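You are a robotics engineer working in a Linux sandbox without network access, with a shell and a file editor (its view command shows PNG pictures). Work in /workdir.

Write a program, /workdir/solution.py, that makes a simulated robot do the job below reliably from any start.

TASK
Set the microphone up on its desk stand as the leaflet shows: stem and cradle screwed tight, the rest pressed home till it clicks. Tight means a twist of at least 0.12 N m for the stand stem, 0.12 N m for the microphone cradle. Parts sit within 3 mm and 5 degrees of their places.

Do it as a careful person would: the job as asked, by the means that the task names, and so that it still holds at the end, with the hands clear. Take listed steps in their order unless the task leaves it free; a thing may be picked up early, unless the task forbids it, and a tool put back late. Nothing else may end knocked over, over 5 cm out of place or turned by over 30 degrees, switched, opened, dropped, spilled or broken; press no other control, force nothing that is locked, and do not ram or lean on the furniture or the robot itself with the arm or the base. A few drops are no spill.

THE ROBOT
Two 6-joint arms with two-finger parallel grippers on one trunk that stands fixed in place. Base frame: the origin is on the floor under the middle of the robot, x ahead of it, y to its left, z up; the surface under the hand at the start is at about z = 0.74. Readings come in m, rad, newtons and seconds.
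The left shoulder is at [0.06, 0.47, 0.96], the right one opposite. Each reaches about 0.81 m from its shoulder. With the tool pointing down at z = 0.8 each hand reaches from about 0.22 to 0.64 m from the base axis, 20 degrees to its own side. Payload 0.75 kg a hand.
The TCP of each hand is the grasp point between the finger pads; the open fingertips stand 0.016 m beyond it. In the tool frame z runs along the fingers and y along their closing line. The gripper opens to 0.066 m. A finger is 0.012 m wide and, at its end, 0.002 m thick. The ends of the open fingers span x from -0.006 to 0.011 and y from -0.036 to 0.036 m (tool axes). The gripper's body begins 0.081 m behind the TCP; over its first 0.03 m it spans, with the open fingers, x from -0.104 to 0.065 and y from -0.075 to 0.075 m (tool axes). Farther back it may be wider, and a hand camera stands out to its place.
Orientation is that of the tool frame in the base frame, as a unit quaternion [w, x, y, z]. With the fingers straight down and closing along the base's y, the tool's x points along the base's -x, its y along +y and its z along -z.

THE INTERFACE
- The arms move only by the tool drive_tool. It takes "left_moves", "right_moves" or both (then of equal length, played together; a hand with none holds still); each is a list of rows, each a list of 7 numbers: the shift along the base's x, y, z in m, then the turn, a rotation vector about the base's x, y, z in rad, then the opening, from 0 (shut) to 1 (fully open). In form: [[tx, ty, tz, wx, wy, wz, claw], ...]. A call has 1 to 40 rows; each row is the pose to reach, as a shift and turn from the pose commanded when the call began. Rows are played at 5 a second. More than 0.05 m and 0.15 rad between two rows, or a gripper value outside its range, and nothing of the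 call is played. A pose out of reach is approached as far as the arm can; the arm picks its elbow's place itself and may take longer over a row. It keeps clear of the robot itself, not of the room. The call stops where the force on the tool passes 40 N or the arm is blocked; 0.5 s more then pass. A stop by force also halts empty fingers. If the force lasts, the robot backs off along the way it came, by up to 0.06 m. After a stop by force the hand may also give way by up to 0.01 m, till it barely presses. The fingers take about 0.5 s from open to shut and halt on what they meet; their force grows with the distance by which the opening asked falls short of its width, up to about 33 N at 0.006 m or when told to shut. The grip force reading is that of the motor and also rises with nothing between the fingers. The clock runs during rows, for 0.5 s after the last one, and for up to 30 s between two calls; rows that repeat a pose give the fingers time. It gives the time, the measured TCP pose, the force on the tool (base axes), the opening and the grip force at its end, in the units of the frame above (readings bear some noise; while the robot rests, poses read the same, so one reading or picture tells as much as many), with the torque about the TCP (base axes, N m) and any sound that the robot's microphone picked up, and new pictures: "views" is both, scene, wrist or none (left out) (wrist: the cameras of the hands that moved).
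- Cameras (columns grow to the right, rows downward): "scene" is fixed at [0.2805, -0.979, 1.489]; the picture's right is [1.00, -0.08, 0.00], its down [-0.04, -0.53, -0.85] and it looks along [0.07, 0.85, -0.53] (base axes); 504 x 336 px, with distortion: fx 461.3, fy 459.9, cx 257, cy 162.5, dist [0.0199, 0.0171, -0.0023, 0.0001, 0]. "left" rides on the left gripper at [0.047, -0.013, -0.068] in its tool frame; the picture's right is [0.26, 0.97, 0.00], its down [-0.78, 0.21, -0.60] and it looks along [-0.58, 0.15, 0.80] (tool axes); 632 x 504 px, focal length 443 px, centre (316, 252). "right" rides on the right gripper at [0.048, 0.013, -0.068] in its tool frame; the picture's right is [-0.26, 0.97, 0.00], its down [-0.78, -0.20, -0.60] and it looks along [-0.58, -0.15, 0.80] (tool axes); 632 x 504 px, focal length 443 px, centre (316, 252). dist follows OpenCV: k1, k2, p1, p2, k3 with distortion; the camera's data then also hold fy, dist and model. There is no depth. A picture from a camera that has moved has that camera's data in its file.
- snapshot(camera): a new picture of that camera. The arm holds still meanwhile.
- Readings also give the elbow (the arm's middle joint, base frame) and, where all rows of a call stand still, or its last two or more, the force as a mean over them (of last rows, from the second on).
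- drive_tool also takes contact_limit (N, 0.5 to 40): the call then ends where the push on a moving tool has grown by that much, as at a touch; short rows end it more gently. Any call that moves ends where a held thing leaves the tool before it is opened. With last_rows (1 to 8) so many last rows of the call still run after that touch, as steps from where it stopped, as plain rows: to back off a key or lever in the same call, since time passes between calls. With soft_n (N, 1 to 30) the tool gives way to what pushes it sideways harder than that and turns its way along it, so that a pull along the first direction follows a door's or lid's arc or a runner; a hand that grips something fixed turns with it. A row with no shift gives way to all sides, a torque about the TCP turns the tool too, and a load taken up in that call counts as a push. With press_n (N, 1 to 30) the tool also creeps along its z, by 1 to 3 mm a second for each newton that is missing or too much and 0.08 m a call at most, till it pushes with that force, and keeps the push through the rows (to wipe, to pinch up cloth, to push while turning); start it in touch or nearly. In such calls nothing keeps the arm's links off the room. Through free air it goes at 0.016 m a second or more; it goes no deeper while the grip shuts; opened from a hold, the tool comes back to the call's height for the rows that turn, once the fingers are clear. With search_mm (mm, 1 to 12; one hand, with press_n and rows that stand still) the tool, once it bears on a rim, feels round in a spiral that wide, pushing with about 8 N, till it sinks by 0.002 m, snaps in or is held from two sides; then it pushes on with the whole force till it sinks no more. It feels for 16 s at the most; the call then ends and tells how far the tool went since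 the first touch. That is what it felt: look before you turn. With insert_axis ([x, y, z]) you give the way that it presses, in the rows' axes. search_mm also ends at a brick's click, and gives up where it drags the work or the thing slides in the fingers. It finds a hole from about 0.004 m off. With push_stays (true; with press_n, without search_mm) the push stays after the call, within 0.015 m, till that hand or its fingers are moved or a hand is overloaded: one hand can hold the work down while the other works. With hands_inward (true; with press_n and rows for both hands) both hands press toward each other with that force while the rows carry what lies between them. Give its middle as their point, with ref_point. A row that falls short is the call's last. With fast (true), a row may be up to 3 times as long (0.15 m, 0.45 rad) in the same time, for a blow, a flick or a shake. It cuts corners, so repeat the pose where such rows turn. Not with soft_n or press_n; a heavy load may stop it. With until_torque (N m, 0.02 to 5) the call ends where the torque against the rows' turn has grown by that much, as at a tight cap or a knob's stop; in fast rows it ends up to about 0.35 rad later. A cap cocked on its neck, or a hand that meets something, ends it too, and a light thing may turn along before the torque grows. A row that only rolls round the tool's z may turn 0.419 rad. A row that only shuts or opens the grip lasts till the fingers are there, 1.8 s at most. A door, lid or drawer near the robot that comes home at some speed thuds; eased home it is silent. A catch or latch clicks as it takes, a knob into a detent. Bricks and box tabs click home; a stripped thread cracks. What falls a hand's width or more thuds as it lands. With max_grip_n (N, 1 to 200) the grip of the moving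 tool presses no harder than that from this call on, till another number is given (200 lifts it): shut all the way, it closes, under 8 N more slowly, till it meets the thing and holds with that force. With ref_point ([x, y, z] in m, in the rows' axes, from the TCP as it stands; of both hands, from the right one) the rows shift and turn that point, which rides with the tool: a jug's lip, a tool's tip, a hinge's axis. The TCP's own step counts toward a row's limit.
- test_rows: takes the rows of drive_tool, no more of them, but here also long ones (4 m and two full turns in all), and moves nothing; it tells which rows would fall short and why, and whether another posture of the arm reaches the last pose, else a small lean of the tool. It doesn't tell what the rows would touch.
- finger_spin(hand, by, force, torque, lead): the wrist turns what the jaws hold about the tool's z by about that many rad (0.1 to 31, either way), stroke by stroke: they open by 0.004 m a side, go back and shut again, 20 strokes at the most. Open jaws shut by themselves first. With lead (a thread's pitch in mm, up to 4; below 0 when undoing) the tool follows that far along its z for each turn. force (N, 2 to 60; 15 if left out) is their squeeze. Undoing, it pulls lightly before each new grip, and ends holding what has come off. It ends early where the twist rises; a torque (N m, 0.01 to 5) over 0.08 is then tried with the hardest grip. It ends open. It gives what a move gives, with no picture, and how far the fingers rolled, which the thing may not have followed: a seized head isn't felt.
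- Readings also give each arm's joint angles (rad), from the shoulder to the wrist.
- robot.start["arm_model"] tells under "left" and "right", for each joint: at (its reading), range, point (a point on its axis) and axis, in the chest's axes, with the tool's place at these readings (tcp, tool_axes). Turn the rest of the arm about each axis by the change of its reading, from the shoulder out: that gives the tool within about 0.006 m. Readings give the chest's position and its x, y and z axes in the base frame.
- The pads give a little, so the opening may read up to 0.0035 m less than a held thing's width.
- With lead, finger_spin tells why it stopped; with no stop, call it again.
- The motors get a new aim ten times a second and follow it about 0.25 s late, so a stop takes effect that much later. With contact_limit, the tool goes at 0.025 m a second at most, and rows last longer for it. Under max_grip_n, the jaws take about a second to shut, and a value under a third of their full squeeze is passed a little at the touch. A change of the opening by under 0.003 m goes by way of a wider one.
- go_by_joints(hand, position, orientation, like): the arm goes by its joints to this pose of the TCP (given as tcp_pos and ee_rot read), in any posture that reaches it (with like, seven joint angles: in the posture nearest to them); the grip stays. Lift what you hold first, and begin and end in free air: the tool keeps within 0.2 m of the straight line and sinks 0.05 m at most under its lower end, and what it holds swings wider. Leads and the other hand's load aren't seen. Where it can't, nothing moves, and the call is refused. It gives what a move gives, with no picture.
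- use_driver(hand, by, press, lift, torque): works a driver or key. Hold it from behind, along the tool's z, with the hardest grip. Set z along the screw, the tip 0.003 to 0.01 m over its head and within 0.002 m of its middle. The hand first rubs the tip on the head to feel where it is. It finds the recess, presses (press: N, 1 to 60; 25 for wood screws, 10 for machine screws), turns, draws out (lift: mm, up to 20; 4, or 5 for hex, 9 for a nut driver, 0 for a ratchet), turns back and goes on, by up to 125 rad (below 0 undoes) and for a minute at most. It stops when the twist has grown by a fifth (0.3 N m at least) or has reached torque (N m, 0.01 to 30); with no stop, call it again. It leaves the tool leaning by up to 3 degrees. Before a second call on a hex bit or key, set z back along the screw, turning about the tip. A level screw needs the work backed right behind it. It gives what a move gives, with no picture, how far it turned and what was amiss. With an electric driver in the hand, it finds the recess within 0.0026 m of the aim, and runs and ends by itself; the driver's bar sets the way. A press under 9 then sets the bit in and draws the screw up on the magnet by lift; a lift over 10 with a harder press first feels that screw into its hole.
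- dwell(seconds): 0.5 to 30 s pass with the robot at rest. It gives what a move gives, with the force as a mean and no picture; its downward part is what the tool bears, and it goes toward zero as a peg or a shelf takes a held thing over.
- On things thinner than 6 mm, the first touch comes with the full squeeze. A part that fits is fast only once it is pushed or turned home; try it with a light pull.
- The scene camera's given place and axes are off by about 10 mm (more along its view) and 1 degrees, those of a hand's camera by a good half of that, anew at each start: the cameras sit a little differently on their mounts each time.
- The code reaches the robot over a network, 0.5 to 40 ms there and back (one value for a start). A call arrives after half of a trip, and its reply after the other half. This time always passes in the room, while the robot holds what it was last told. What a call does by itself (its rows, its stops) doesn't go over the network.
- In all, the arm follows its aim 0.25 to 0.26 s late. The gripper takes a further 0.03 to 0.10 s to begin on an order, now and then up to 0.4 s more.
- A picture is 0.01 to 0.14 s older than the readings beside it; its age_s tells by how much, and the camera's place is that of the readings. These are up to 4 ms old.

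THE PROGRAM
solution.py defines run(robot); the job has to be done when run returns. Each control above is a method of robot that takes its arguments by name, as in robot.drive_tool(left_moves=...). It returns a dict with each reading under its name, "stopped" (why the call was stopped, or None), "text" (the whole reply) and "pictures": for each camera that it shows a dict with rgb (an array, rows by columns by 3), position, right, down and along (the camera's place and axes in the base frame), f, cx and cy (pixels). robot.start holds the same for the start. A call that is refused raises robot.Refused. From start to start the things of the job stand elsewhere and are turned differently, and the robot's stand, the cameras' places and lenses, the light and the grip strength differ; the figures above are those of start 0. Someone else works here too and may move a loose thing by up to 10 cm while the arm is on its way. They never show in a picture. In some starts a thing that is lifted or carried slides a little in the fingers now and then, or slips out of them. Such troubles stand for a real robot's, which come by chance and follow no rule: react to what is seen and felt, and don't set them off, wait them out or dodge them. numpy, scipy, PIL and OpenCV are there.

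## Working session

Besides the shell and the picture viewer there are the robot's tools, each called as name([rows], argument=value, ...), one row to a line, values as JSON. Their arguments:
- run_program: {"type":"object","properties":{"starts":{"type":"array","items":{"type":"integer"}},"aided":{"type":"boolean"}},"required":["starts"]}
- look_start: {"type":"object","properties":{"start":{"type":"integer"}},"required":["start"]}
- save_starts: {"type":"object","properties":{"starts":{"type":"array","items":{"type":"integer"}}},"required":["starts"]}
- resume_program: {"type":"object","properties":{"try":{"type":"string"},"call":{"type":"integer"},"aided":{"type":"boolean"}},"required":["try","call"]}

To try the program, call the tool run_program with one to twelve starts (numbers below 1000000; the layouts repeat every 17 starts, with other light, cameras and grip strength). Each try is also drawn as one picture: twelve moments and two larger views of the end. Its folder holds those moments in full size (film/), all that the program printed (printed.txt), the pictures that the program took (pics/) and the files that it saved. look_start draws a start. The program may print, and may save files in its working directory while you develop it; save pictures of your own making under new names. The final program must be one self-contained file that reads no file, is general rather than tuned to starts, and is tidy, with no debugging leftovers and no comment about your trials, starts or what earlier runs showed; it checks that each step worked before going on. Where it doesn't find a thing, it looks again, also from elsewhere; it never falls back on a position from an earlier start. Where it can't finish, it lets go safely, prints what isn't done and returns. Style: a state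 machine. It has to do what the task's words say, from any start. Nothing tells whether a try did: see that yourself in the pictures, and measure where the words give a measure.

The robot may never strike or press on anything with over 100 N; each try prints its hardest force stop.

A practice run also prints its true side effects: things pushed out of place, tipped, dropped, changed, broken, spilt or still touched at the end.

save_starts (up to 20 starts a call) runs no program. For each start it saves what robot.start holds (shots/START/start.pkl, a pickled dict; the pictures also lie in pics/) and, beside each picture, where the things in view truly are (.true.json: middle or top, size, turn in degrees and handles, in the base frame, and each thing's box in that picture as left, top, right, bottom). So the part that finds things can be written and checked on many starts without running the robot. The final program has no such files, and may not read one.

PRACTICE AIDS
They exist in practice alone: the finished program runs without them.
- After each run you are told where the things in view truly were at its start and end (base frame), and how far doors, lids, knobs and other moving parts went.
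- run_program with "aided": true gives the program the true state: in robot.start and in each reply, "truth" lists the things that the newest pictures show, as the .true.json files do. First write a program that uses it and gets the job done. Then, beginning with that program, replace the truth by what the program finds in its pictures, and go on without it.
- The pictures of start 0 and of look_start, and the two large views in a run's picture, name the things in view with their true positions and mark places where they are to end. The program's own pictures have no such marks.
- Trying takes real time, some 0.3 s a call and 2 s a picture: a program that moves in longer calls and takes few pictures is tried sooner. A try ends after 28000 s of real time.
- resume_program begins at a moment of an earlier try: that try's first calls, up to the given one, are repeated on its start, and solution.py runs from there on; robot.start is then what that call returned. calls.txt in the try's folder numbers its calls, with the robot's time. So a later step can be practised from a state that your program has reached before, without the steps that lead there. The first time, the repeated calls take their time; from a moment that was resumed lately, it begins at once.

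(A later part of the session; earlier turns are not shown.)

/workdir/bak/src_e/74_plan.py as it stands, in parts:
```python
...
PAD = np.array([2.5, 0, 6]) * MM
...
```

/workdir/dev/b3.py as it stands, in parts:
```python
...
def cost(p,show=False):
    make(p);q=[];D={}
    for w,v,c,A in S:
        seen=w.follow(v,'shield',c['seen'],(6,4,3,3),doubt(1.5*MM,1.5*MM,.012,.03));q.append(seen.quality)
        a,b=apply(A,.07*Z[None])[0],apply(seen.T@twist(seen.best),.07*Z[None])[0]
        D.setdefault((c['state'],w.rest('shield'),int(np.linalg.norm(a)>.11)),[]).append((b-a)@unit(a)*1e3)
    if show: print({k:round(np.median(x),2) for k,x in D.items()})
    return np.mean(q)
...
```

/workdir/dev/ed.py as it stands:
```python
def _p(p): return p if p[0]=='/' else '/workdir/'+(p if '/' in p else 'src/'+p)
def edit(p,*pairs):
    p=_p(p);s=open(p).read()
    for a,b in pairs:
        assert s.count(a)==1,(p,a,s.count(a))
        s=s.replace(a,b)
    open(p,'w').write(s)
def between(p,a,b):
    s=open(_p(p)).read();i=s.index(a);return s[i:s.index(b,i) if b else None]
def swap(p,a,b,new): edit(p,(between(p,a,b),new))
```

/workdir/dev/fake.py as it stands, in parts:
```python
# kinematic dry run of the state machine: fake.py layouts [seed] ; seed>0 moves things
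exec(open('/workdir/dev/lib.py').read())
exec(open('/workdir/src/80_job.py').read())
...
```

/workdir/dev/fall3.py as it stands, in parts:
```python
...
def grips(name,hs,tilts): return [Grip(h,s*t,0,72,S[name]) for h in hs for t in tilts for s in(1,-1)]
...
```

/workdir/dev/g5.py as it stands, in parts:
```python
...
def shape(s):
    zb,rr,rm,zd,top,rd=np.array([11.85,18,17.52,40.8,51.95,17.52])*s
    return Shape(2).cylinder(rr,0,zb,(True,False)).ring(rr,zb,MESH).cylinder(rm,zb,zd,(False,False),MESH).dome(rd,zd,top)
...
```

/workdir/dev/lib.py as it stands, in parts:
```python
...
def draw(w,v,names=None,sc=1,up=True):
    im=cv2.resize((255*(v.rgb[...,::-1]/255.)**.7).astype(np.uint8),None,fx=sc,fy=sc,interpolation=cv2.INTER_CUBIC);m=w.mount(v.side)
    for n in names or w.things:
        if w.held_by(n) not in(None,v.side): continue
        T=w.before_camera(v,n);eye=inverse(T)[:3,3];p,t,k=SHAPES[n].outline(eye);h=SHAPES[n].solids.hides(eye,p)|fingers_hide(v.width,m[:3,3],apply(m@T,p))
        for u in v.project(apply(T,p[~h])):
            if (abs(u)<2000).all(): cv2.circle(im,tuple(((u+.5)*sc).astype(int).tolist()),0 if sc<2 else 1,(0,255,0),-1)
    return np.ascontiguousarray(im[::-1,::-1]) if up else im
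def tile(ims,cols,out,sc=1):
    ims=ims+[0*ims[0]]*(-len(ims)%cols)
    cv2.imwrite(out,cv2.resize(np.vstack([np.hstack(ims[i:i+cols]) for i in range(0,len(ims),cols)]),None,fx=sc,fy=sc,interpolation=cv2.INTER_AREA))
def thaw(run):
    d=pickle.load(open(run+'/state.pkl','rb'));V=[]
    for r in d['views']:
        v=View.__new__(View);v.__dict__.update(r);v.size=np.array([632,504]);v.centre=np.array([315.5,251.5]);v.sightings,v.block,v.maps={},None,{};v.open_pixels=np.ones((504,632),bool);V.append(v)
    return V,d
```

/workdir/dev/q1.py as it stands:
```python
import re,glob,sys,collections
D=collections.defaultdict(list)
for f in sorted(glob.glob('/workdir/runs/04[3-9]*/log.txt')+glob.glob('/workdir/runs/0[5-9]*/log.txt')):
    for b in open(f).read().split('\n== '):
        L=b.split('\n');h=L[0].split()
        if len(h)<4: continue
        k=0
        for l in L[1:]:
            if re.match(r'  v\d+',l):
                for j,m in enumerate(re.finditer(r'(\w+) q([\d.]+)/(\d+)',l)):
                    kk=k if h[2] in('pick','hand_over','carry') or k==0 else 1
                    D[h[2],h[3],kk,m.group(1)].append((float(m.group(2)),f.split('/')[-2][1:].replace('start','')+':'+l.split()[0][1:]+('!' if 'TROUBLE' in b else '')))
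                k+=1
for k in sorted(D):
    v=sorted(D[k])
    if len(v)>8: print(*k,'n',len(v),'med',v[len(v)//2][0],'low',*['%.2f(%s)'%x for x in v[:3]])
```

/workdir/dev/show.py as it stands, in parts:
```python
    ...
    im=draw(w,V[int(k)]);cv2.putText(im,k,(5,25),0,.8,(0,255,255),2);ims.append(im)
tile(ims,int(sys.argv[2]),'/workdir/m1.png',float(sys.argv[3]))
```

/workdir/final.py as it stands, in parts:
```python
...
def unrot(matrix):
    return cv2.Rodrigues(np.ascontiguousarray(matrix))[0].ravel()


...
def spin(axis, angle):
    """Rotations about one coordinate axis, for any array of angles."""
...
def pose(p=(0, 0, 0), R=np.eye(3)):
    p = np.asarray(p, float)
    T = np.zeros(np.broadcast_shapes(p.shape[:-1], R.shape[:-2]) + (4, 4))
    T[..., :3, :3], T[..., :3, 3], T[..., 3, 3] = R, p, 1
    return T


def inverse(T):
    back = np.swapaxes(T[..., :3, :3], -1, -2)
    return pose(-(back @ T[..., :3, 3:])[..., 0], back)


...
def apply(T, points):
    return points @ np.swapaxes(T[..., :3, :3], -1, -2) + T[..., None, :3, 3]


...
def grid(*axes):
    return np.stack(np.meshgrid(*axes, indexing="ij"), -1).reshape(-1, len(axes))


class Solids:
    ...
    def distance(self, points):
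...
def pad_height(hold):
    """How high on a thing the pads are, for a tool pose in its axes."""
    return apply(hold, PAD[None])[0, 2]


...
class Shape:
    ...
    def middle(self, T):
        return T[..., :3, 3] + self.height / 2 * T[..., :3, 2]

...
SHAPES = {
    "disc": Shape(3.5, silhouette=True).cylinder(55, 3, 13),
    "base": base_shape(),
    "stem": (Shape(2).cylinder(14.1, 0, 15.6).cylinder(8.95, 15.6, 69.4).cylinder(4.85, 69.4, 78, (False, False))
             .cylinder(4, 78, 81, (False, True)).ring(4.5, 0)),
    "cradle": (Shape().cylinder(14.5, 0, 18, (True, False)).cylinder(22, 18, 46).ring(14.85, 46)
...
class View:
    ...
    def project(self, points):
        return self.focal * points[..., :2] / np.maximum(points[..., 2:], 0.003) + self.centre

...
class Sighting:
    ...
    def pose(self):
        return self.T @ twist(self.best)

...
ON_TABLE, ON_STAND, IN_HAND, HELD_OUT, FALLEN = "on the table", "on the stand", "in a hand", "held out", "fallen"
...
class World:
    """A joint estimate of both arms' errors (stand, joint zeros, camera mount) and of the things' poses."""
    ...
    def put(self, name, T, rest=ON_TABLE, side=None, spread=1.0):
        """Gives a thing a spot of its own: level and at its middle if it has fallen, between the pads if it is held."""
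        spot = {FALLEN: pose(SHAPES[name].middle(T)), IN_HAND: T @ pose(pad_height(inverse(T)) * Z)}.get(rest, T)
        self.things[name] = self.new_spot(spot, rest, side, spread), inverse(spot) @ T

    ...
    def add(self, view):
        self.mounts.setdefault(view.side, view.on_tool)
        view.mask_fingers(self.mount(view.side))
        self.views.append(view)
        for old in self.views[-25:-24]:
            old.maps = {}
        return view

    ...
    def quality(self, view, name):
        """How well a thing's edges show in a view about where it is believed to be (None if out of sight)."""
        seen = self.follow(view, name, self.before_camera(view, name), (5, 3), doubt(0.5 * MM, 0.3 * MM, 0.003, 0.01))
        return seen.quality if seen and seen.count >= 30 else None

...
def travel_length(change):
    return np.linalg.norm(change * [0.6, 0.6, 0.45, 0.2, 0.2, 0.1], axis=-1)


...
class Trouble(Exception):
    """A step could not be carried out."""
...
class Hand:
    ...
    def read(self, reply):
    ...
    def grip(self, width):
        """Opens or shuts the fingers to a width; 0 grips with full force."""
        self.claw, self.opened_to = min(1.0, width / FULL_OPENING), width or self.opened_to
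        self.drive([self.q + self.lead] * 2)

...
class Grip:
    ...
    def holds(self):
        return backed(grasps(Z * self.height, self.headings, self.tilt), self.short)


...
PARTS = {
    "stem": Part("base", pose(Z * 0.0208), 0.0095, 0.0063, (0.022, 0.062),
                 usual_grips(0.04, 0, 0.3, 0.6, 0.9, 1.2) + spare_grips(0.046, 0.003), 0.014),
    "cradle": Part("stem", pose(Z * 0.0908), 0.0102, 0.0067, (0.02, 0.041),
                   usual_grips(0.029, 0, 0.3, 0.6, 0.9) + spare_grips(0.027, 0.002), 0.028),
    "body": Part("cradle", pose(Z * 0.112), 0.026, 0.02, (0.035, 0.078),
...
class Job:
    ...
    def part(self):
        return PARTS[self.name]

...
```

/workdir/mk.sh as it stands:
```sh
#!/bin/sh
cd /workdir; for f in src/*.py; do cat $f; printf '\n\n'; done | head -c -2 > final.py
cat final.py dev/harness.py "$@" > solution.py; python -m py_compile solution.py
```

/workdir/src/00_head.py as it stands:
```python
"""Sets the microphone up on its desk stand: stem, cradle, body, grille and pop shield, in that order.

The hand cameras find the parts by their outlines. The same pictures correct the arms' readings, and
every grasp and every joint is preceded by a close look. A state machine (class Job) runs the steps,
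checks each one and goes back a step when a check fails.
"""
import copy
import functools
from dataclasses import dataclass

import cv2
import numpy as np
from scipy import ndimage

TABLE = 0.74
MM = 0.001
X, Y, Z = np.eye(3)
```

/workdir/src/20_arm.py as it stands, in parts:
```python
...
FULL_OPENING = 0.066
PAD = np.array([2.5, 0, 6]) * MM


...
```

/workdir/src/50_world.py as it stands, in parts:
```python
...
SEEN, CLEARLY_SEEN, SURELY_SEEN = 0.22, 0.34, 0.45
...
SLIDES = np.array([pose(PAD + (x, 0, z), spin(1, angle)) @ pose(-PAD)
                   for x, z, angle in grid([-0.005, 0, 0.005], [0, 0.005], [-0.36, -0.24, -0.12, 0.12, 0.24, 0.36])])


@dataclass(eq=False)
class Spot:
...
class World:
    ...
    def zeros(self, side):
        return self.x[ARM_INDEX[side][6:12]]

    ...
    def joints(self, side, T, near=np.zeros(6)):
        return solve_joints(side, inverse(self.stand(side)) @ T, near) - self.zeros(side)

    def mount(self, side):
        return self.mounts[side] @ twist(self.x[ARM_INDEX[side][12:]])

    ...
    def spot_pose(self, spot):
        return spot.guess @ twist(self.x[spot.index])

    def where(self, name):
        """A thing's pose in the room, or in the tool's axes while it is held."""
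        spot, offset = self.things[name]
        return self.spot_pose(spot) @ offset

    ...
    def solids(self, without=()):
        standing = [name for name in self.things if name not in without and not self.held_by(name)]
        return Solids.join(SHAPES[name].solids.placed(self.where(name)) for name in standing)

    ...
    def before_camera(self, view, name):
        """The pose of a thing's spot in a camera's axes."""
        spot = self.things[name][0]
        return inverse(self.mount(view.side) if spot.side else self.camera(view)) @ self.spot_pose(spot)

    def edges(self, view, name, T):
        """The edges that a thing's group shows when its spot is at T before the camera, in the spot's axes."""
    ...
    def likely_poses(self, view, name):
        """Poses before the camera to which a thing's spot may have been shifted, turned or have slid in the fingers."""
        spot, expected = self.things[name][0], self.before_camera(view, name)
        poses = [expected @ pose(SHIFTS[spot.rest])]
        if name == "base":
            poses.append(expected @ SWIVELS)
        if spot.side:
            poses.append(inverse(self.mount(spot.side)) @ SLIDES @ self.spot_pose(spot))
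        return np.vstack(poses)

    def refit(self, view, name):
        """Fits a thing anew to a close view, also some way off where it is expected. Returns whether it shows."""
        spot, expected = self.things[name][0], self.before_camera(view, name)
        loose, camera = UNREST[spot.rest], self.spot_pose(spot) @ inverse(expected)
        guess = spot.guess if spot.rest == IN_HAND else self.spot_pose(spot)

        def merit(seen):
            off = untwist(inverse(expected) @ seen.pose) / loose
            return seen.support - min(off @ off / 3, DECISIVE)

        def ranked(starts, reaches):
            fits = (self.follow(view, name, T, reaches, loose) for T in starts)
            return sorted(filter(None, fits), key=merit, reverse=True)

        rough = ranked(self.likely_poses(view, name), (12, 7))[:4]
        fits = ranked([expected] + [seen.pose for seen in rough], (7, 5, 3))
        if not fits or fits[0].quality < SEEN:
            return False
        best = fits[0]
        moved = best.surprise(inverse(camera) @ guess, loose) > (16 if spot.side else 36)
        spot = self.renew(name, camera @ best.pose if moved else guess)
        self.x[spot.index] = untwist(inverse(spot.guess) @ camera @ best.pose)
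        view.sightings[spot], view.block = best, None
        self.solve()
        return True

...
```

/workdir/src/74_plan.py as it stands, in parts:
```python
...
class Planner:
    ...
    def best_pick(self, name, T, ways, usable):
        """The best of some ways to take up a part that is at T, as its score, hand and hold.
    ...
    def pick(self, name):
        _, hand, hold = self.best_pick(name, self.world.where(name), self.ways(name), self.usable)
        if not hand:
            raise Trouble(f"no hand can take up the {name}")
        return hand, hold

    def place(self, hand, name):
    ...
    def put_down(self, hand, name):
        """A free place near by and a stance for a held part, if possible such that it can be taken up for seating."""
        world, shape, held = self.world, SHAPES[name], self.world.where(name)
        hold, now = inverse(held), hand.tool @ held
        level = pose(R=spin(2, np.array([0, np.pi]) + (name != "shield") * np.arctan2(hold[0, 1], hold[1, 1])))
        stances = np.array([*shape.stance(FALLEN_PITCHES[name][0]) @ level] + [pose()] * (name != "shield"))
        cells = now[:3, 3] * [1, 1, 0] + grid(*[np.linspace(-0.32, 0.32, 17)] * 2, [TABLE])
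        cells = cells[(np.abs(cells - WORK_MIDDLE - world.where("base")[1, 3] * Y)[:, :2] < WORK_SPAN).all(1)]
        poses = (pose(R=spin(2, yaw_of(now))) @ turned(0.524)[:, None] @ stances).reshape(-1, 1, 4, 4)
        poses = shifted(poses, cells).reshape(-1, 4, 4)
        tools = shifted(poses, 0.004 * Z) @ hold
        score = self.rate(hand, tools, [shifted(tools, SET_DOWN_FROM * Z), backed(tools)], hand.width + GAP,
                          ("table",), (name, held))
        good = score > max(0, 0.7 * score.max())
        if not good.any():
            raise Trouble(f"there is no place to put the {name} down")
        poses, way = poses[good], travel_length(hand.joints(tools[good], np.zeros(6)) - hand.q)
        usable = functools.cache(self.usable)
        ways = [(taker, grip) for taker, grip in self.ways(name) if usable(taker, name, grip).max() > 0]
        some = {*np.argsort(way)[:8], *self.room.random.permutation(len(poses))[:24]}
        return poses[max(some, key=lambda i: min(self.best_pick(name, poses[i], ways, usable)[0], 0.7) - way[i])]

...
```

```bash
cd /workdir; cp -r src bak/src_p; cat dev/lib.py | head -50; cat > /tmp/e3.py <<'EOF'
exec(open('/workdir/dev/ed.py').read())
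edit('50_world.py',
('''                   for x, z, angle in grid([-0.005, 0, 0.005], [0, 0.005], [-0.36, -0.24, -0.12, 0.12, 0.24, 0.36])])
''','''                   for x, z, angle in grid([-0.005, 0, 0.005], [0, 0.005], [-0.36, -0.24, -0.12, 0.12, 0.24, 0.36])])
SWINGS = pose(PAD, spin(1, np.linspace(-1.1, 1.1, 23))) @ pose(-PAD)
FAR_SHIFTS = pose(grid([0], [0], range(-60, 11, 5)) * MM)
'''),
('''        """Poses before the camera to which a thing's spot may have been shifted, turned or have slid in the fingers."""
''','''        """Poses before the camera to which a thing's spot may have been shifted, turned or have slid in the fingers.

        They come in sets, the likelier first.
        """
'''),
('''        return np.vstack(poses)

    def refit''','''        yield np.vstack(poses)
        if spot.side:
            yield np.vstack(inverse(self.mount(spot.side)) @ SWINGS[:, None] @ self.spot_pose(spot) @ FAR_SHIFTS)

    def refit'''),
('''        rough = ranked(self.likely_poses(view, name), (12, 7))[:4]
        fits = ranked([expected] + [seen.pose for seen in rough], (7, 5, 3))
        if not fits''','''        rough = []
        for starts in self.likely_poses(view, name):
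            rough += ranked(starts, (12, 7))[:4]
            fits = ranked([expected] + [seen.pose for seen in rough], (7, 5, 3))
            if fits and fits[0].quality > CLEARLY_SEEN:
                break
        if not fits'''))
edit('74_plan.py',
('''        _, hand, hold = self.best_pick(name, self.world.where(name), self.ways(name), self.usable)
        if not hand:
            raise Trouble(f"no hand can take up the {name}")
        return hand, hold
''','''        """The best hand and hold to take up a part. One that is hemmed in is gripped higher or lower than usual."""
        for shift in np.array([0, -0.5, 0.5, -1, 1]) * min(0.016, 0.18 * SHAPES[name].height):
            ways = [(hand, replace(grip, height=grip.height + shift)) for hand, grip in self.ways(name)]
            _, hand, hold = self.best_pick(name, self.world.where(name), ways, self.usable)
            if hand:
                return hand, hold
        raise Trouble(f"no hand can take up the {name}")
'''),
('''        poses, way = poses[good], travel_length(hand.joints(tools[good], np.zeros(6)) - hand.q)
''','''        poses, cost = poses[good], travel_length(hand.joints(tools[good], np.zeros(6)) - hand.q)
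        cost -= 3 * np.minimum(world.solids().distance(shape.middle(poses)), 0.1)
'''),
('''{*np.argsort(way)[:8]''','''{*np.argsort(cost)[:8]'''),
('''usable)[0], 0.7) - way[i])]''','''usable)[0], 0.7) - cost[i])]'''))
edit('00_head.py',('from dataclasses import dataclass','from dataclasses import dataclass, replace'))
EOF
python /tmp/e3.py; ./mk.sh
```

```text
import glob,pickle,time,sys,json,os
exec(''.join(open(f).read()+'\n' for f in sorted(glob.glob(os.environ.get('SRC','/workdir/src')+'/[0-7]*.py'))))
np.set_printoptions(precision=4, suppress=True, linewidth=170)
NAMES={'stand stem':'stem','microphone body':'body','mesh grille':'grille','microphone cradle':'cradle','stand base':'base','shield holder':'holder','pop shield':'shield'}
def fused(side,r):
    q=np.delete(r[side+'_joint angles'],2)*JOINT_SIGN[side];T=chain(side,q)[0];W=np.array([3.]*3+[1.]*3)
    e=np.r_[r[side+'_tcp_pos']-T[:3,3],unrot(from_quaternion(r[side+'_ee_rot'])@T[:3,:3].T)];J=jacobian(side,q)*W[:,None]
    return q+np.linalg.solve(J.T@J+np.eye(6),J.T@(W*e))
def load(run):
    V=[]
    for r in pickle.load(open(run+'/log.pkl','rb')):
        for c,p in (r.get('pictures') or {}).items():
            if c=='scene': continue
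            st=r.get('_last',r);v=View(c,p,fused(c,st),st[c+'_gripper_width']);v.truth=r.get('truth');V.append(v)
    return V
def true_poses(things):
    P={}
    for t in things:
        n=NAMES.get(t['name'])
        if not n: continue
        R=rot([0,0,np.radians(t['yaw'])]);p=np.array([*t['centre'][:2],0.74])
        if n=='base': p-=R@[0.008,0,0]
        P[n]=pose(p,R)
    return P
def shot_truth(s):
    P={}
    for f in glob.glob('/workdir/shots/%d/pics/*.true.json'%(s%17)):
        j=json.load(open(f));P.update(true_poses(j if isinstance(j,list) else j['things']))
    return P
def draw(w,v,names=None,sc=1,up=True):
    im=cv2.resize((255*(v.rgb[...,::-1]/255.)**.7).astype(np.uint8),None,fx=sc,fy=sc,interpolation=cv2.INTER_CUBIC);m=w.mount(v.side)
    for n in names or w.things:
        if w.held_by(n) not in(None,v.side): continue
        T=w.before_camera(v,n);eye=inverse(T)[:3,3];p,t,k=SHAPES[n].outline(eye);h=SHAPES[n].solids.hides(eye,p)|fingers_hide(v.width,m[:3,3],apply(m@T,p))
        for u in v.project(apply(T,p[~h])):
            if (abs(u)<2000).all(): cv2.circle(im,tuple(((u+.5)*sc).astype(int).tolist()),0 if sc<2 else 1,(0,255,0),-1)
    return np.ascontiguousarray(im[::-1,::-1]) if up else im
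def tile(ims,cols,out,sc=1):
    ims=ims+[0*ims[0]]*(-len(ims)%cols)
    cv2.imwrite(out,cv2.resize(np.vstack([np.hstack(ims[i:i+cols]) for i in range(0,len(ims),cols)]),None,fx=sc,fy=sc,interpolation=cv2.INTER_AREA))
def thaw(run):
    d=pickle.load(open(run+'/state.pkl','rb'));V=[]
    for r in d['views']:
        v=View.__new__(View);v.__dict__.update(r);v.size=np.array([632,504]);v.centre=np.array([315.5,251.5]);v.sightings,v.block,v.maps={},None,{};v.open_pixels=np.ones((504,632),bool);V.append(v)
    return V,d
```

```bash
cd /workdir; cat > dev/ih.py <<'EOF'
exec(open('/workdir/dev/lib.py').read())
ims=[]
for run,name,k0,ks in(('056_start8','stem',20,(21,22,23)),('056_start5','stem',20,(21,22,23)),('052_start81','body',58,(59,60,61))):
    V,D=thaw('/workdir/runs/'+run)
    def fresh():
        w=World();w.mounts=D['mounts'];w.x[:36]=D['x'];w.solve=lambda *a:None;return w
    best=None
    for g in PARTS[name].grips[:5]:
        if g.short: continue
        w=fresh();v=w.add(V[k0]);w.put(name,inverse(g.holds()[0]),IN_HAND,v.side);v.sightings={}
        q=w.quality(v,name) or 0
        if not best or q>best[0]: best=q,w.where(name),g
    for k in ks:
        w=fresh();v=w.add(V[k]);v.sightings={};w.put(name,best[1],IN_HAND,v.side);t=time.time();ok=w.refit(v,name);T=w.where(name)
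        print(run,k,best[2].tilt,ok,'%.1fs'%(time.time()-t),[round(s.quality,2) for s in v.sightings.values()],'pad %.3f'%pad_height(inverse(T)),np.degrees(unrot(T[:3,:3]@best[1][:3,:3].T)).round())
        ims.append(draw(w,v))
tile(ims,3,'/workdir/m1.png',.62)
EOF
export OMP_NUM_THREADS=1 OPENBLAS_NUM_THREADS=1; python dev/ih.py
```

```text
056_start8 21 0.3 False 1.3s [] pad 0.040 [0. 0. 0.]
056_start8 22 0.3 True 1.4s [np.float64(0.31)] pad 0.080 [ 2. 23. -1.]
056_start8 23 0.3 True 1.4s [np.float64(0.26)] pad 0.084 [ 2.  0. -1.]
056_start5 21 0.6 False 1.6s [] pad 0.040 [0. 0. 0.]
056_start5 22 0.6 False 2.2s [] pad 0.040 [0. 0. 0.]
056_start5 23 0.6 False 2.0s [] pad 0.040 [0. 0. 0.]
052_start81 59 0.6 True 1.7s [np.float64(0.51)] pad 0.122 [ 1. -4. -0.]
052_start81 60 0.6 True 1.5s [np.float64(0.55)] pad 0.122 [ 1. -4. -0.]
052_start81 61 0.6 True 1.5s [np.float64(0.55)] pad 0.122 [ 1. -4. -0.]
```

View /workdir/m1.png

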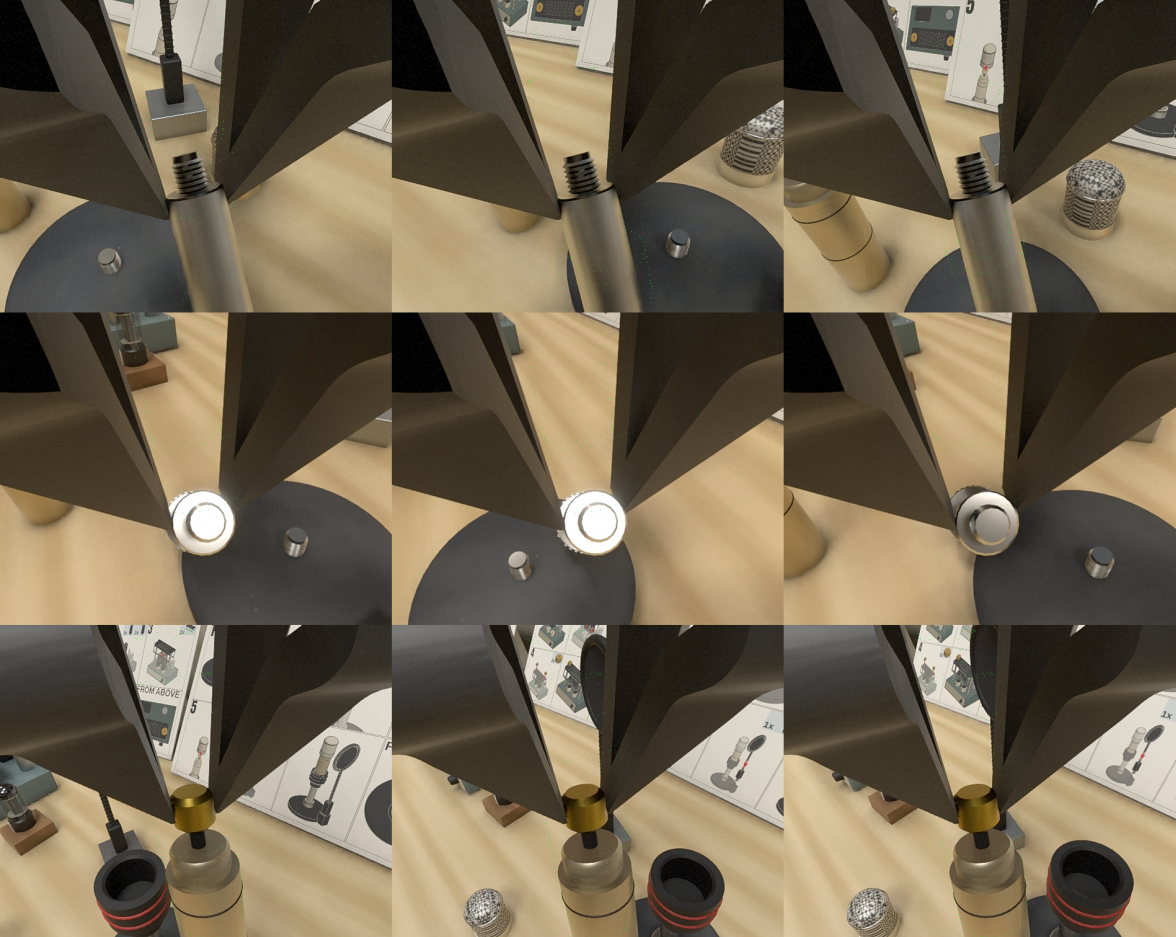

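```bash
cd /workdir; cat > /tmp/e4.py <<'EOF'
exec(open('/workdir/dev/ed.py').read())
edit('50_world.py',
('''SWINGS = pose(PAD, spin(1, np.linspace(-1.1, 1.1, 23))) @ pose(-PAD)
''','''SWINGS = np.vstack([pose(pivot, spin(1, np.linspace(-1.1, 1.1, 23))) @ pose(-PAD) for pivot in (PAD, FINGERTIP)])
'''))
edit('20_arm.py',('''PAD = np.array([2.5, 0, 6]) * MM
''','''PAD, FINGERTIP = np.array([[2.5, 0, 6], [4, 0, 14]]) * MM
'''))
s=open('/workdir/dev/ih.py').read().replace("ims.append(draw(w,v))","ims.append(ov(w,v,name))").replace("ims=[]","""ims=[]
def ov(w,v,n):
    im=v.rgb[...,::-1].astype(np.uint8).copy();T=w.before_camera(v,n)
    for u in v.project(apply(T,w.edges(v,n,T)[0])):
        if (abs(u)<2000).all(): cv2.circle(im,tuple((u+.5).astype(int).tolist()),2,(0,255,0),-1)
    return np.ascontiguousarray(im[::-1,::-1])""")
open('/workdir/dev/ih.py','w').write(s)
EOF
python /tmp/e4.py; export OMP_NUM_THREADS=1 OPENBLAS_NUM_THREADS=1; python dev/ih.py
```

```text
056_start8 21 0.3 True 2.7s [np.float64(0.32)] pad 0.075 [ 1. 41. -1.]
056_start8 22 0.3 True 2.7s [np.float64(0.31)] pad 0.080 [ 2. 23. -1.]
056_start8 23 0.3 True 2.5s [np.float64(0.43)] pad 0.081 [ 2. 34. -2.]
056_start5 21 0.6 False 2.4s [] pad 0.040 [0. 0. 0.]
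056_start5 22 0.6 False 2.5s [] pad 0.040 [0. 0. 0.]
056_start5 23 0.6 False 2.3s [] pad 0.040 [0. 0. 0.]
052_start81 59 0.6 True 2.6s [np.float64(0.51)] pad 0.122 [ 1. -4. -0.]
052_start81 60 0.6 True 2.6s [np.float64(0.55)] pad 0.122 [ 1. -4. -0.]
052_start81 61 0.6 True 2.7s [np.float64(0.54)] pad 0.122 [ 1. -4. -0.]
```

View /workdir/m1.png

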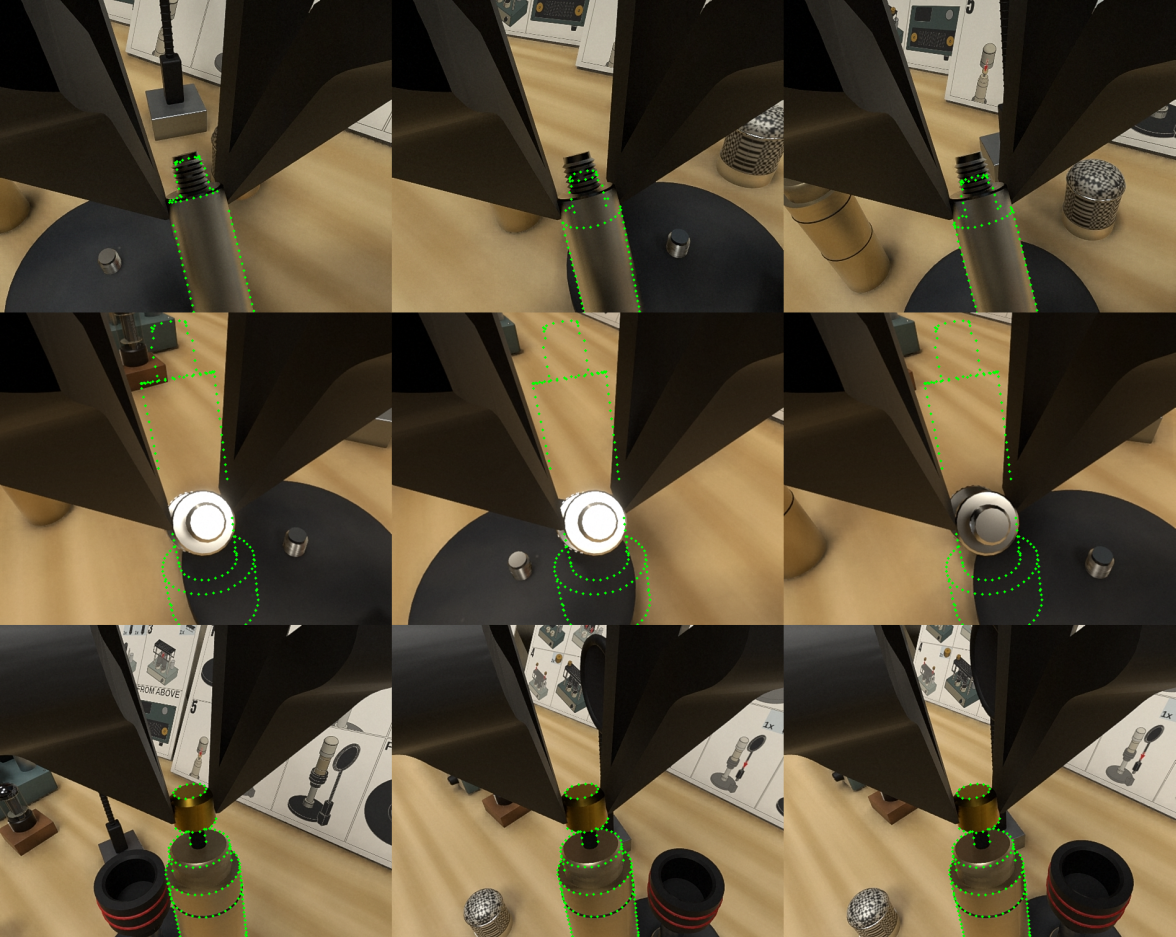

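```bash
cd /workdir; sed -i "s#runs/04\[3-9\]\*/log.txt')+glob.glob('/workdir/runs/0\[5-9\]\*/log.txt')#runs/04[8]*/log.txt')+glob.glob('/workdir/runs/05[25]*/log.txt')#" dev/q1.py; python dev/q1.py | grep -v ' base ' | cut -c1-150
```

```text
carry body 0 body n 21 med 0.49 low 0.40(55_23:73) 0.41(52_74:59) 0.45(55_19:60)
carry body 1 body n 21 med 0.5 low 0.41(55_23:74) 0.45(52_73:61) 0.45(52_74:60)
carry cradle 0 cradle n 22 med 0.45 low 0.36(48_65:48) 0.37(52_75:44) 0.38(55_19:40)
carry cradle 1 cradle n 22 med 0.46 low 0.36(52_75:45) 0.37(52_74:41) 0.39(55_19:41)
carry grille 0 grille n 21 med 0.44 low 0.25(55_19:69) 0.31(55_23:82) 0.37(52_76:72)
carry grille 1 grille n 21 med 0.49 low 0.25(55_19:70) 0.39(48_65:77) 0.40(55_28:69)
carry shield 0 shield n 21 med 0.56 low 0.45(48_71:85) 0.49(52_76:85) 0.50(48_68:81)
carry shield 1 shield n 21 med 0.48 low 0.38(48_68:82) 0.40(52_76:86) 0.42(55_28:82)
carry stem 0 stem n 22 med 0.46 low 0.36(48_71:21) 0.39(52_75:24) 0.41(52_73:21)
carry stem 1 stem n 22 med 0.48 low 0.39(48_66:25) 0.40(52_73:22) 0.41(48_70:22)
check body 1 body n 21 med 0.5 low 0.43(52_74:63) 0.43(55_23:77) 0.45(52_73:64)
check cradle 1 cradle n 22 med 0.47 low 0.29(52_79:54) 0.35(48_65:62) 0.36(55_28:54)
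check grille 1 grille n 21 med 0.56 low 0.43(55_28:72) 0.44(52_81:79) 0.45(55_81:72)
check shield 1 shield n 21 med 0.69 low 0.56(48_72:87) 0.56(52_78:93) 0.57(48_66:89)
check stem 1 stem n 23 med 0.51 low 0.47(52_73:35) 0.47(52_78:43) 0.47(52_79:35)
enter body 0 body n 21 med 0.5 low 0.42(55_23:75) 0.44(52_74:61) 0.46(52_73:62)
enter body 1 body n 21 med 0.51 low 0.42(55_23:76) 0.46(52_73:63) 0.46(52_74:62)
enter cradle 0 cradle n 22 med 0.45 low 0.37(52_74:42) 0.37(52_75:46) 0.39(55_19:42)
enter cradle 1 cradle n 24 med 0.45 low 0.37(52_74:43) 0.37(52_75:47) 0.37(55_80:43)
enter grille 0 grille n 21 med 0.47 low 0.25(55_19:71) 0.37(48_72:72) 0.40(48_71:74)
enter grille 1 grille n 21 med 0.46 low 0.24(55_19:72) 0.40(55_28:71) 0.43(48_71:75)
enter shield 0 shield n 21 med 0.45 low 0.37(52_76:87) 0.40(48_68:83) 0.42(55_28:83)
enter shield 1 shield n 23 med 0.44 low 0.37(52_73:86) 0.41(52_76:88) 0.41(55_81:84)
enter stem 0 stem n 22 med 0.48 low 0.39(48_66:26) 0.39(48_71:23) 0.40(52_73:23)
enter stem 1 stem n 24 med 0.49 low 0.38(48_71:24) 0.40(52_73:24) 0.41(48_66:27)
hand_over shield 0 shield n 21 med 0.75 low 0.63(48_72:79) 0.64(55_23:91) 0.65(55_50:82)
hand_over shield 1 shield n 21 med 0.58 low 0.47(55_80:78) 0.50(52_76:82) 0.50(55_81:78)
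hand_over shield 2 shield n 21 med 0.57 low 0.36(48_68:79) 0.40(52_76:83) 0.47(55_80:79)
hand_over shield 3 shield n 21 med 0.47 low 0.38(52_73:81) 0.40(52_76:84) 0.41(48_68:80)
pick body 0 body n 24 med 0.52 low 0.44(48_65:64) 0.46(55_80:56) 0.47(52_80:56)
pick body 1 body n 24 med 0.51 low 0.43(55_23:66) 0.46(52_74:57) 0.46(52_80:57)
pick body 2 body n 24 med 0.51 low 0.28(55_23:67) 0.46(52_75:62) 0.46(52_80:58)
pick cradle 0 cradle n 22 med 0.52 low 0.46(48_72:39) 0.48(48_77:37) 0.48(52_76:41)
pick cradle 1 cradle n 22 med 0.46 low 0.38(52_80:38) 0.38(55_80:38) 0.40(52_74:38)
pick cradle 2 cradle n 22 med 0.46 low 0.36(52_80:39) 0.37(55_80:39) 0.38(48_65:47)
pick grille 0 grille n 21 med 0.52 low 0.42(48_69:65) 0.46(52_76:69) 0.49(55_28:65)
pick grille 1 grille n 21 med 0.45 low 0.37(52_73:67) 0.39(48_65:74) 0.39(52_76:70)
pick grille 2 grille n 21 med 0.48 low 0.24(55_19:68) 0.36(55_50:72) 0.37(52_76:71)
pick shield 0 shield n 21 med 0.69 low 0.64(48_72:76) 0.65(52_74:74) 0.65(55_23:88)
pick shield 1 shield n 21 med 0.71 low 0.65(48_72:77) 0.65(48_77:75) 0.65(55_23:89)
pick shield 2 shield n 21 med 0.74 low 0.66(52_73:77) 0.68(52_81:83) 0.69(48_69:76)
pick stem 0 stem n 22 med 0.46 low 0.39(48_65:18) 0.41(55_50:21) 0.42(48_66:21)
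pick stem 1 stem n 22 med 0.4 low 0.34(48_71:19) 0.35(48_65:19) 0.36(48_77:19)
pick stem 2 stem n 22 med 0.44 low 0.33(48_71:20) 0.38(48_66:23) 0.39(52_75:23)
screw cradle 0 cradle n 22 med 0.43 low 0.40(55_19:45) 0.40(55_50:48) 0.41(52_73:44)
screw cradle 1 cradle n 202 med 0.46 low 0.40(48_71:47) 0.41(48_65:61) 0.41(48_71:48)
screw stem 0 stem n 25 med 0.48 low 0.44(55_50:28) 0.46(48_71:25) 0.46(48_77:25)
screw stem 1 stem n 210 med 0.42 low 0.32(52_74:28) 0.32(52_78:42) 0.33(52_74:34)
```

```bash
cd /workdir && ls && wc -l src/* && diff -r bak/src_p src
```

```text
__pycache__
bak
dev
final.py
lay.py
m1.png
m2.png
mk.sh
mont.py
o1.txt
o2.txt
pics
runs
shots
solution.py
src
start0
    17 src/00_head.py
   133 src/10_geom.py
    78 src/20_arm.py
   142 src/30_shapes.py
   191 src/40_picture.py
   404 src/50_world.py
   202 src/60_room.py
   263 src/70_hand.py
   222 src/72_scout.py
   312 src/74_plan.py
   388 src/80_job.py
  2352 total
diff -r bak/src_p/00_head.py src/00_head.py
9c9
< from dataclasses import dataclass
---
> from dataclasses import dataclass, replace
diff -r bak/src_p/20_arm.py src/20_arm.py
10c10
< PAD = np.array([2.5, 0, 6]) * MM
---
> PAD, FINGERTIP = np.array([[2.5, 0, 6], [4, 0, 14]]) * MM
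diff -r bak/src_p/50_world.py src/50_world.py
35a36,37
> SWINGS = np.vstack([pose(pivot, spin(1, np.linspace(-1.1, 1.1, 23))) @ pose(-PAD) for pivot in (PAD, FINGERTIP)])
> FAR_SHIFTS = pose(grid([0], [0], range(-60, 11, 5)) * MM)
238c240,243
<         """Poses before the camera to which a thing's spot may have been shifted, turned or have slid in the fingers."""
---
>         """Poses before the camera to which a thing's spot may have been shifted, turned or have slid in the fingers.
> 
>         They come in sets, the likelier first.
>         """
245c250,252
<         return np.vstack(poses)
---
>         yield np.vstack(poses)
>         if spot.side:
>             yield np.vstack(inverse(self.mount(spot.side)) @ SWINGS[:, None] @ self.spot_pose(spot) @ FAR_SHIFTS)
261,262c268,273
<         rough = ranked(self.likely_poses(view, name), (12, 7))[:4]
<         fits = ranked([expected] + [seen.pose for seen in rough], (7, 5, 3))
---
>         rough = []
>         for starts in self.likely_poses(view, name):
>             rough += ranked(starts, (12, 7))[:4]
>             fits = ranked([expected] + [seen.pose for seen in rough], (7, 5, 3))
>             if fits and fits[0].quality > CLEARLY_SEEN:
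>                 break
diff -r bak/src_p/74_plan.py src/74_plan.py
186,189c186,192
<         _, hand, hold = self.best_pick(name, self.world.where(name), self.ways(name), self.usable)
<         if not hand:
<             raise Trouble(f"no hand can take up the {name}")
<         return hand, hold
---
>         """The best hand and hold to take up a part. One that is hemmed in is gripped higher or lower than usual."""
>         for shift in np.array([0, -0.5, 0.5, -1, 1]) * min(0.016, 0.18 * SHAPES[name].height):
>             ways = [(hand, replace(grip, height=grip.height + shift)) for hand, grip in self.ways(name)]
>             _, hand, hold = self.best_pick(name, self.world.where(name), ways, self.usable)
>             if hand:
>                 return hand, hold
>         raise Trouble(f"no hand can take up the {name}")
213c216,217
<         poses, way = poses[good], travel_length(hand.joints(tools[good], np.zeros(6)) - hand.q)
---
>         poses, cost = poses[good], travel_length(hand.joints(tools[good], np.zeros(6)) - hand.q)
>         cost -= 3 * np.minimum(world.solids().distance(shape.middle(poses)), 0.1)
216,217c220,221
<         some = {*np.argsort(way)[:8], *self.room.random.permutation(len(poses))[:24]}
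<         return poses[max(some, key=lambda i: min(self.best_pick(name, poses[i], ways, usable)[0], 0.7) - way[i])]
---
>         some = {*np.argsort(cost)[:8], *self.room.random.permutation(len(poses))[:24]}
>         return poses[max(some, key=lambda i: min(self.best_pick(name, poses[i], ways, usable)[0], 0.7) - cost[i])]
```

```bash
cd /workdir && cat dev/ih.py && cat mk.sh && cat dev/harness.py && ls runs | tail -30
```

```text
exec(open('/workdir/dev/lib.py').read())
ims=[]
def ov(w,v,n):
    im=v.rgb[...,::-1].astype(np.uint8).copy();T=w.before_camera(v,n)
    for u in v.project(apply(T,w.edges(v,n,T)[0])):
        if (abs(u)<2000).all(): cv2.circle(im,tuple((u+.5).astype(int).tolist()),2,(0,255,0),-1)
    return np.ascontiguousarray(im[::-1,::-1])
for run,name,k0,ks in(('056_start8','stem',20,(21,22,23)),('056_start5','stem',20,(21,22,23)),('052_start81','body',58,(59,60,61))):
    V,D=thaw('/workdir/runs/'+run)
    def fresh():
        w=World();w.mounts=D['mounts'];w.x[:36]=D['x'];w.solve=lambda *a:None;return w
    best=None
    for g in PARTS[name].grips[:5]:
        if g.short: continue
        w=fresh();v=w.add(V[k0]);w.put(name,inverse(g.holds()[0]),IN_HAND,v.side);v.sightings={}
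        q=w.quality(v,name) or 0
        if not best or q>best[0]: best=q,w.where(name),g
    for k in ks:
        w=fresh();v=w.add(V[k]);v.sightings={};w.put(name,best[1],IN_HAND,v.side);t=time.time();ok=w.refit(v,name);T=w.where(name)
        print(run,k,best[2].tilt,ok,'%.1fs'%(time.time()-t),[round(s.quality,2) for s in v.sightings.values()],'pad %.3f'%pad_height(inverse(T)),np.degrees(unrot(T[:3,:3]@best[1][:3,:3].T)).round())
        ims.append(ov(w,v,name))
tile(ims,3,'/workdir/m1.png',.62)
#!/bin/sh
cd /workdir; for f in src/*.py; do cat $f; printf '\n\n'; done | head -c -2 > final.py
cat final.py dev/harness.py "$@" > solution.py; python -m py_compile solution.py


import pickle, time, os, traceback
np.set_printoptions(precision=4, suppress=True, linewidth=170)
VERBOSE=0;LOGF=open('log.txt','w')
NAMES={'stand stem':'stem','microphone body':'body','mesh grille':'grille','microphone cradle':'cradle','stand base':'base','shield holder':'holder','pop shield':'shield'}
def say(*a): print(*a,file=LOGF,flush=True)
class Spy:
    def __init__(s,robot): s.r=robot;s.start=robot.start;s.Refused=robot.Refused;s.n=0;s.log=[];s.truth={};s.clock=0
    def fz(s,side): return next(r[side+'_wrist_force'][2] for _,_,r in s.log[::-1] if side+'_wrist_force' in r)
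    def __getattr__(s,name):
        f=getattr(s.r,name)
        def call(**k):
            r=f(**k);s.n+=1;s.clock=r.get('clock',s.clock)
            for t in r.get('truth') or []: s.truth[NAMES.get(t['name'],t['name'])]=t
            s.log.append((name,k,{a:b for a,b in r.items() if a!='pictures'}))
            if r.get('stopped') or r.get('heard'): say('  !',s.n,r.get('stopped'),r.get('heard'))
            return r
        return call
def overlay(w,v,names):
    im=(255*(v.rgb[...,::-1]/255.)**.7).astype(np.uint8).copy()
    for n in names:
        T=w.before_camera(v,n)
        for u in v.project(apply(T,w.edges(v,n,T)[0])):
            if (abs(u)<2000).all(): cv2.circle(im,tuple((u+.5).astype(int).tolist()),1,(0,255,0),-1)
    return np.ascontiguousarray(im[::-1,::-1])
def instrument(job,spy):
    w=job.world;os.makedirs('ov',exist_ok=True)
    def state(n):
        f=getattr(job,n)
        def g(*a):
            say('==',spy.n,'t%.0f'%spy.clock,n,job.name,job.hand and job.hand.side,*a)
            try: return f(*a)
            except Trouble as t: say('  TROUBLE',t);raise
            except Exception: print(traceback.format_exc()[-700:]);raise
        setattr(job,n,g)
    for n in 'survey find draw_base_near pick hand_over carry enter start_thread screw press check recover finish put_down give_up'.split():
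        if hasattr(job,n): state(n)
    sh=w.shows
    def shows(v,n):
        r=sh(v,n);r and r>.2 and say('  shows',n,len(v),round(r,2),w.where(n)[:3,3].round(3),np.degrees(lean_of(w.where(n))).round());return r
    w.shows=shows
    insp=job.scout.inspect
    def insp2(n):
        insp(n);T=job.off_seat();say('  CHECK',n,(T[:3,3]*1e3).round(1),'lean %.1f'%np.degrees(lean_of(T)))
    job.scout.inspect=insp2
    fit=job.scout.fit
    def fit2(view,*names):
        old={n:w.where(n) for n in names};k=w.views.index(view)
        try: fit(view,*names)
        finally:
            out=[]
            for n in names:
                seen=view.sightings.get(w.things[n][0]);d=untwist(inverse(old[n])@w.where(n))
                out.append('%s %s'%(n,seen and 'q%.2f/%d d%s%s'%(seen.quality,seen.count,(d[:3]*1e3).round(1),np.degrees(d[3:]).round(1)+0)))
                t=spy.truth.get(n)
            if job.name in names and 'base' in names:
                T=job.off_seat();out.append('off%s l%.1f'%((T[:3,3]*1e3).round(1),np.degrees(lean_of(T))))
                t=spy.truth.get(job.name)
                if t: out.append('T%s %s'%(t['centre'],t.get('tilt')))
            say('  v%d c%d'%(k,spy.n),view.side[0],*out)
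            cv2.imwrite('ov/%03d.jpg'%k,overlay(w,view,names))
    job.scout.fit=fit2
    for h in job.hands.values():
        def wrap_(h,n,show):
            f=getattr(h,n)
            def g(*a,**k):
                r=f(*a,**k);s=show(h,a,k)
                if s: say('    ',n,s)
                return r
            setattr(h,n,g)
        wrap_(h,'move',lambda h,a,k:VERBOSE and 'err %s dq %s lead %s'%(((h.tool[:3,3]-a[0][:3,3])*1e3).round(1),((h.q-h.joints(a[0]))*1e3).round(1),((h.lead-h.slack(h.q)[0])*1e3).round(1)))
        wrap_(h,'grip',lambda h,a,k:a[0]==0 and 'w%.4f'%h.width)
        wrap_(h,'roll',lambda h,a,k:a[0]>0 and '%.2f q6 %.2f tw %.3f Fz %.1f'%(a[0],h.q[5],h.twist,spy.fz(h.side)))
        wrap_(h,'follow',lambda h,a,k:len(a)>1 and job.name in w.things and a[1] not in(.5,6,8,10) and 'F%g Fz %.1f off%s'%(a[1],spy.fz(h.side),(job.off_seat()[:3,3]*1e3).round(1)))
def run(robot):
    spy=Spy(robot);t=time.process_time();job=Job(spy);instrument(job,spy);w=job.world
    try: MAIN(job,spy)
    except Exception: print(traceback.format_exc()[-900:])
    import resource;print(spy.n,'calls, cpu %.0f, %d MB'%(time.process_time()-t,resource.getrusage(0).ru_maxrss/1024),[s for s in job.stage.values()])
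    for v in w.views: v.maps={}
    V=[dict(side=v.side,q=v.q,width=v.width,on_tool=v.on_tool,rgb=np.asarray(v.rgb).astype(np.uint8,copy=False),focal=v.focal) for v in w.views]
    pickle.dump(dict(views=V,log=spy.log,x=w.x[:36],things={n:w.where(n) for n in w.things},clutter=job.room.clutter,mounts=w.mounts),open('state.pkl','wb'))
def MAIN(job,spy): job.run()
048_start69
048_start70
048_start71
048_start72
048_start77
049_start0
049_start8
050_start13
050_start4
050_start8
051_start0
052_start73
052_start74
052_start75
052_start76
052_start78
052_start79
052_start80
052_start81
053_start80
054_start80
055_start19
055_start23
055_start28
055_start50
055_start80
055_start81
056_start1
056_start5
056_start8
```

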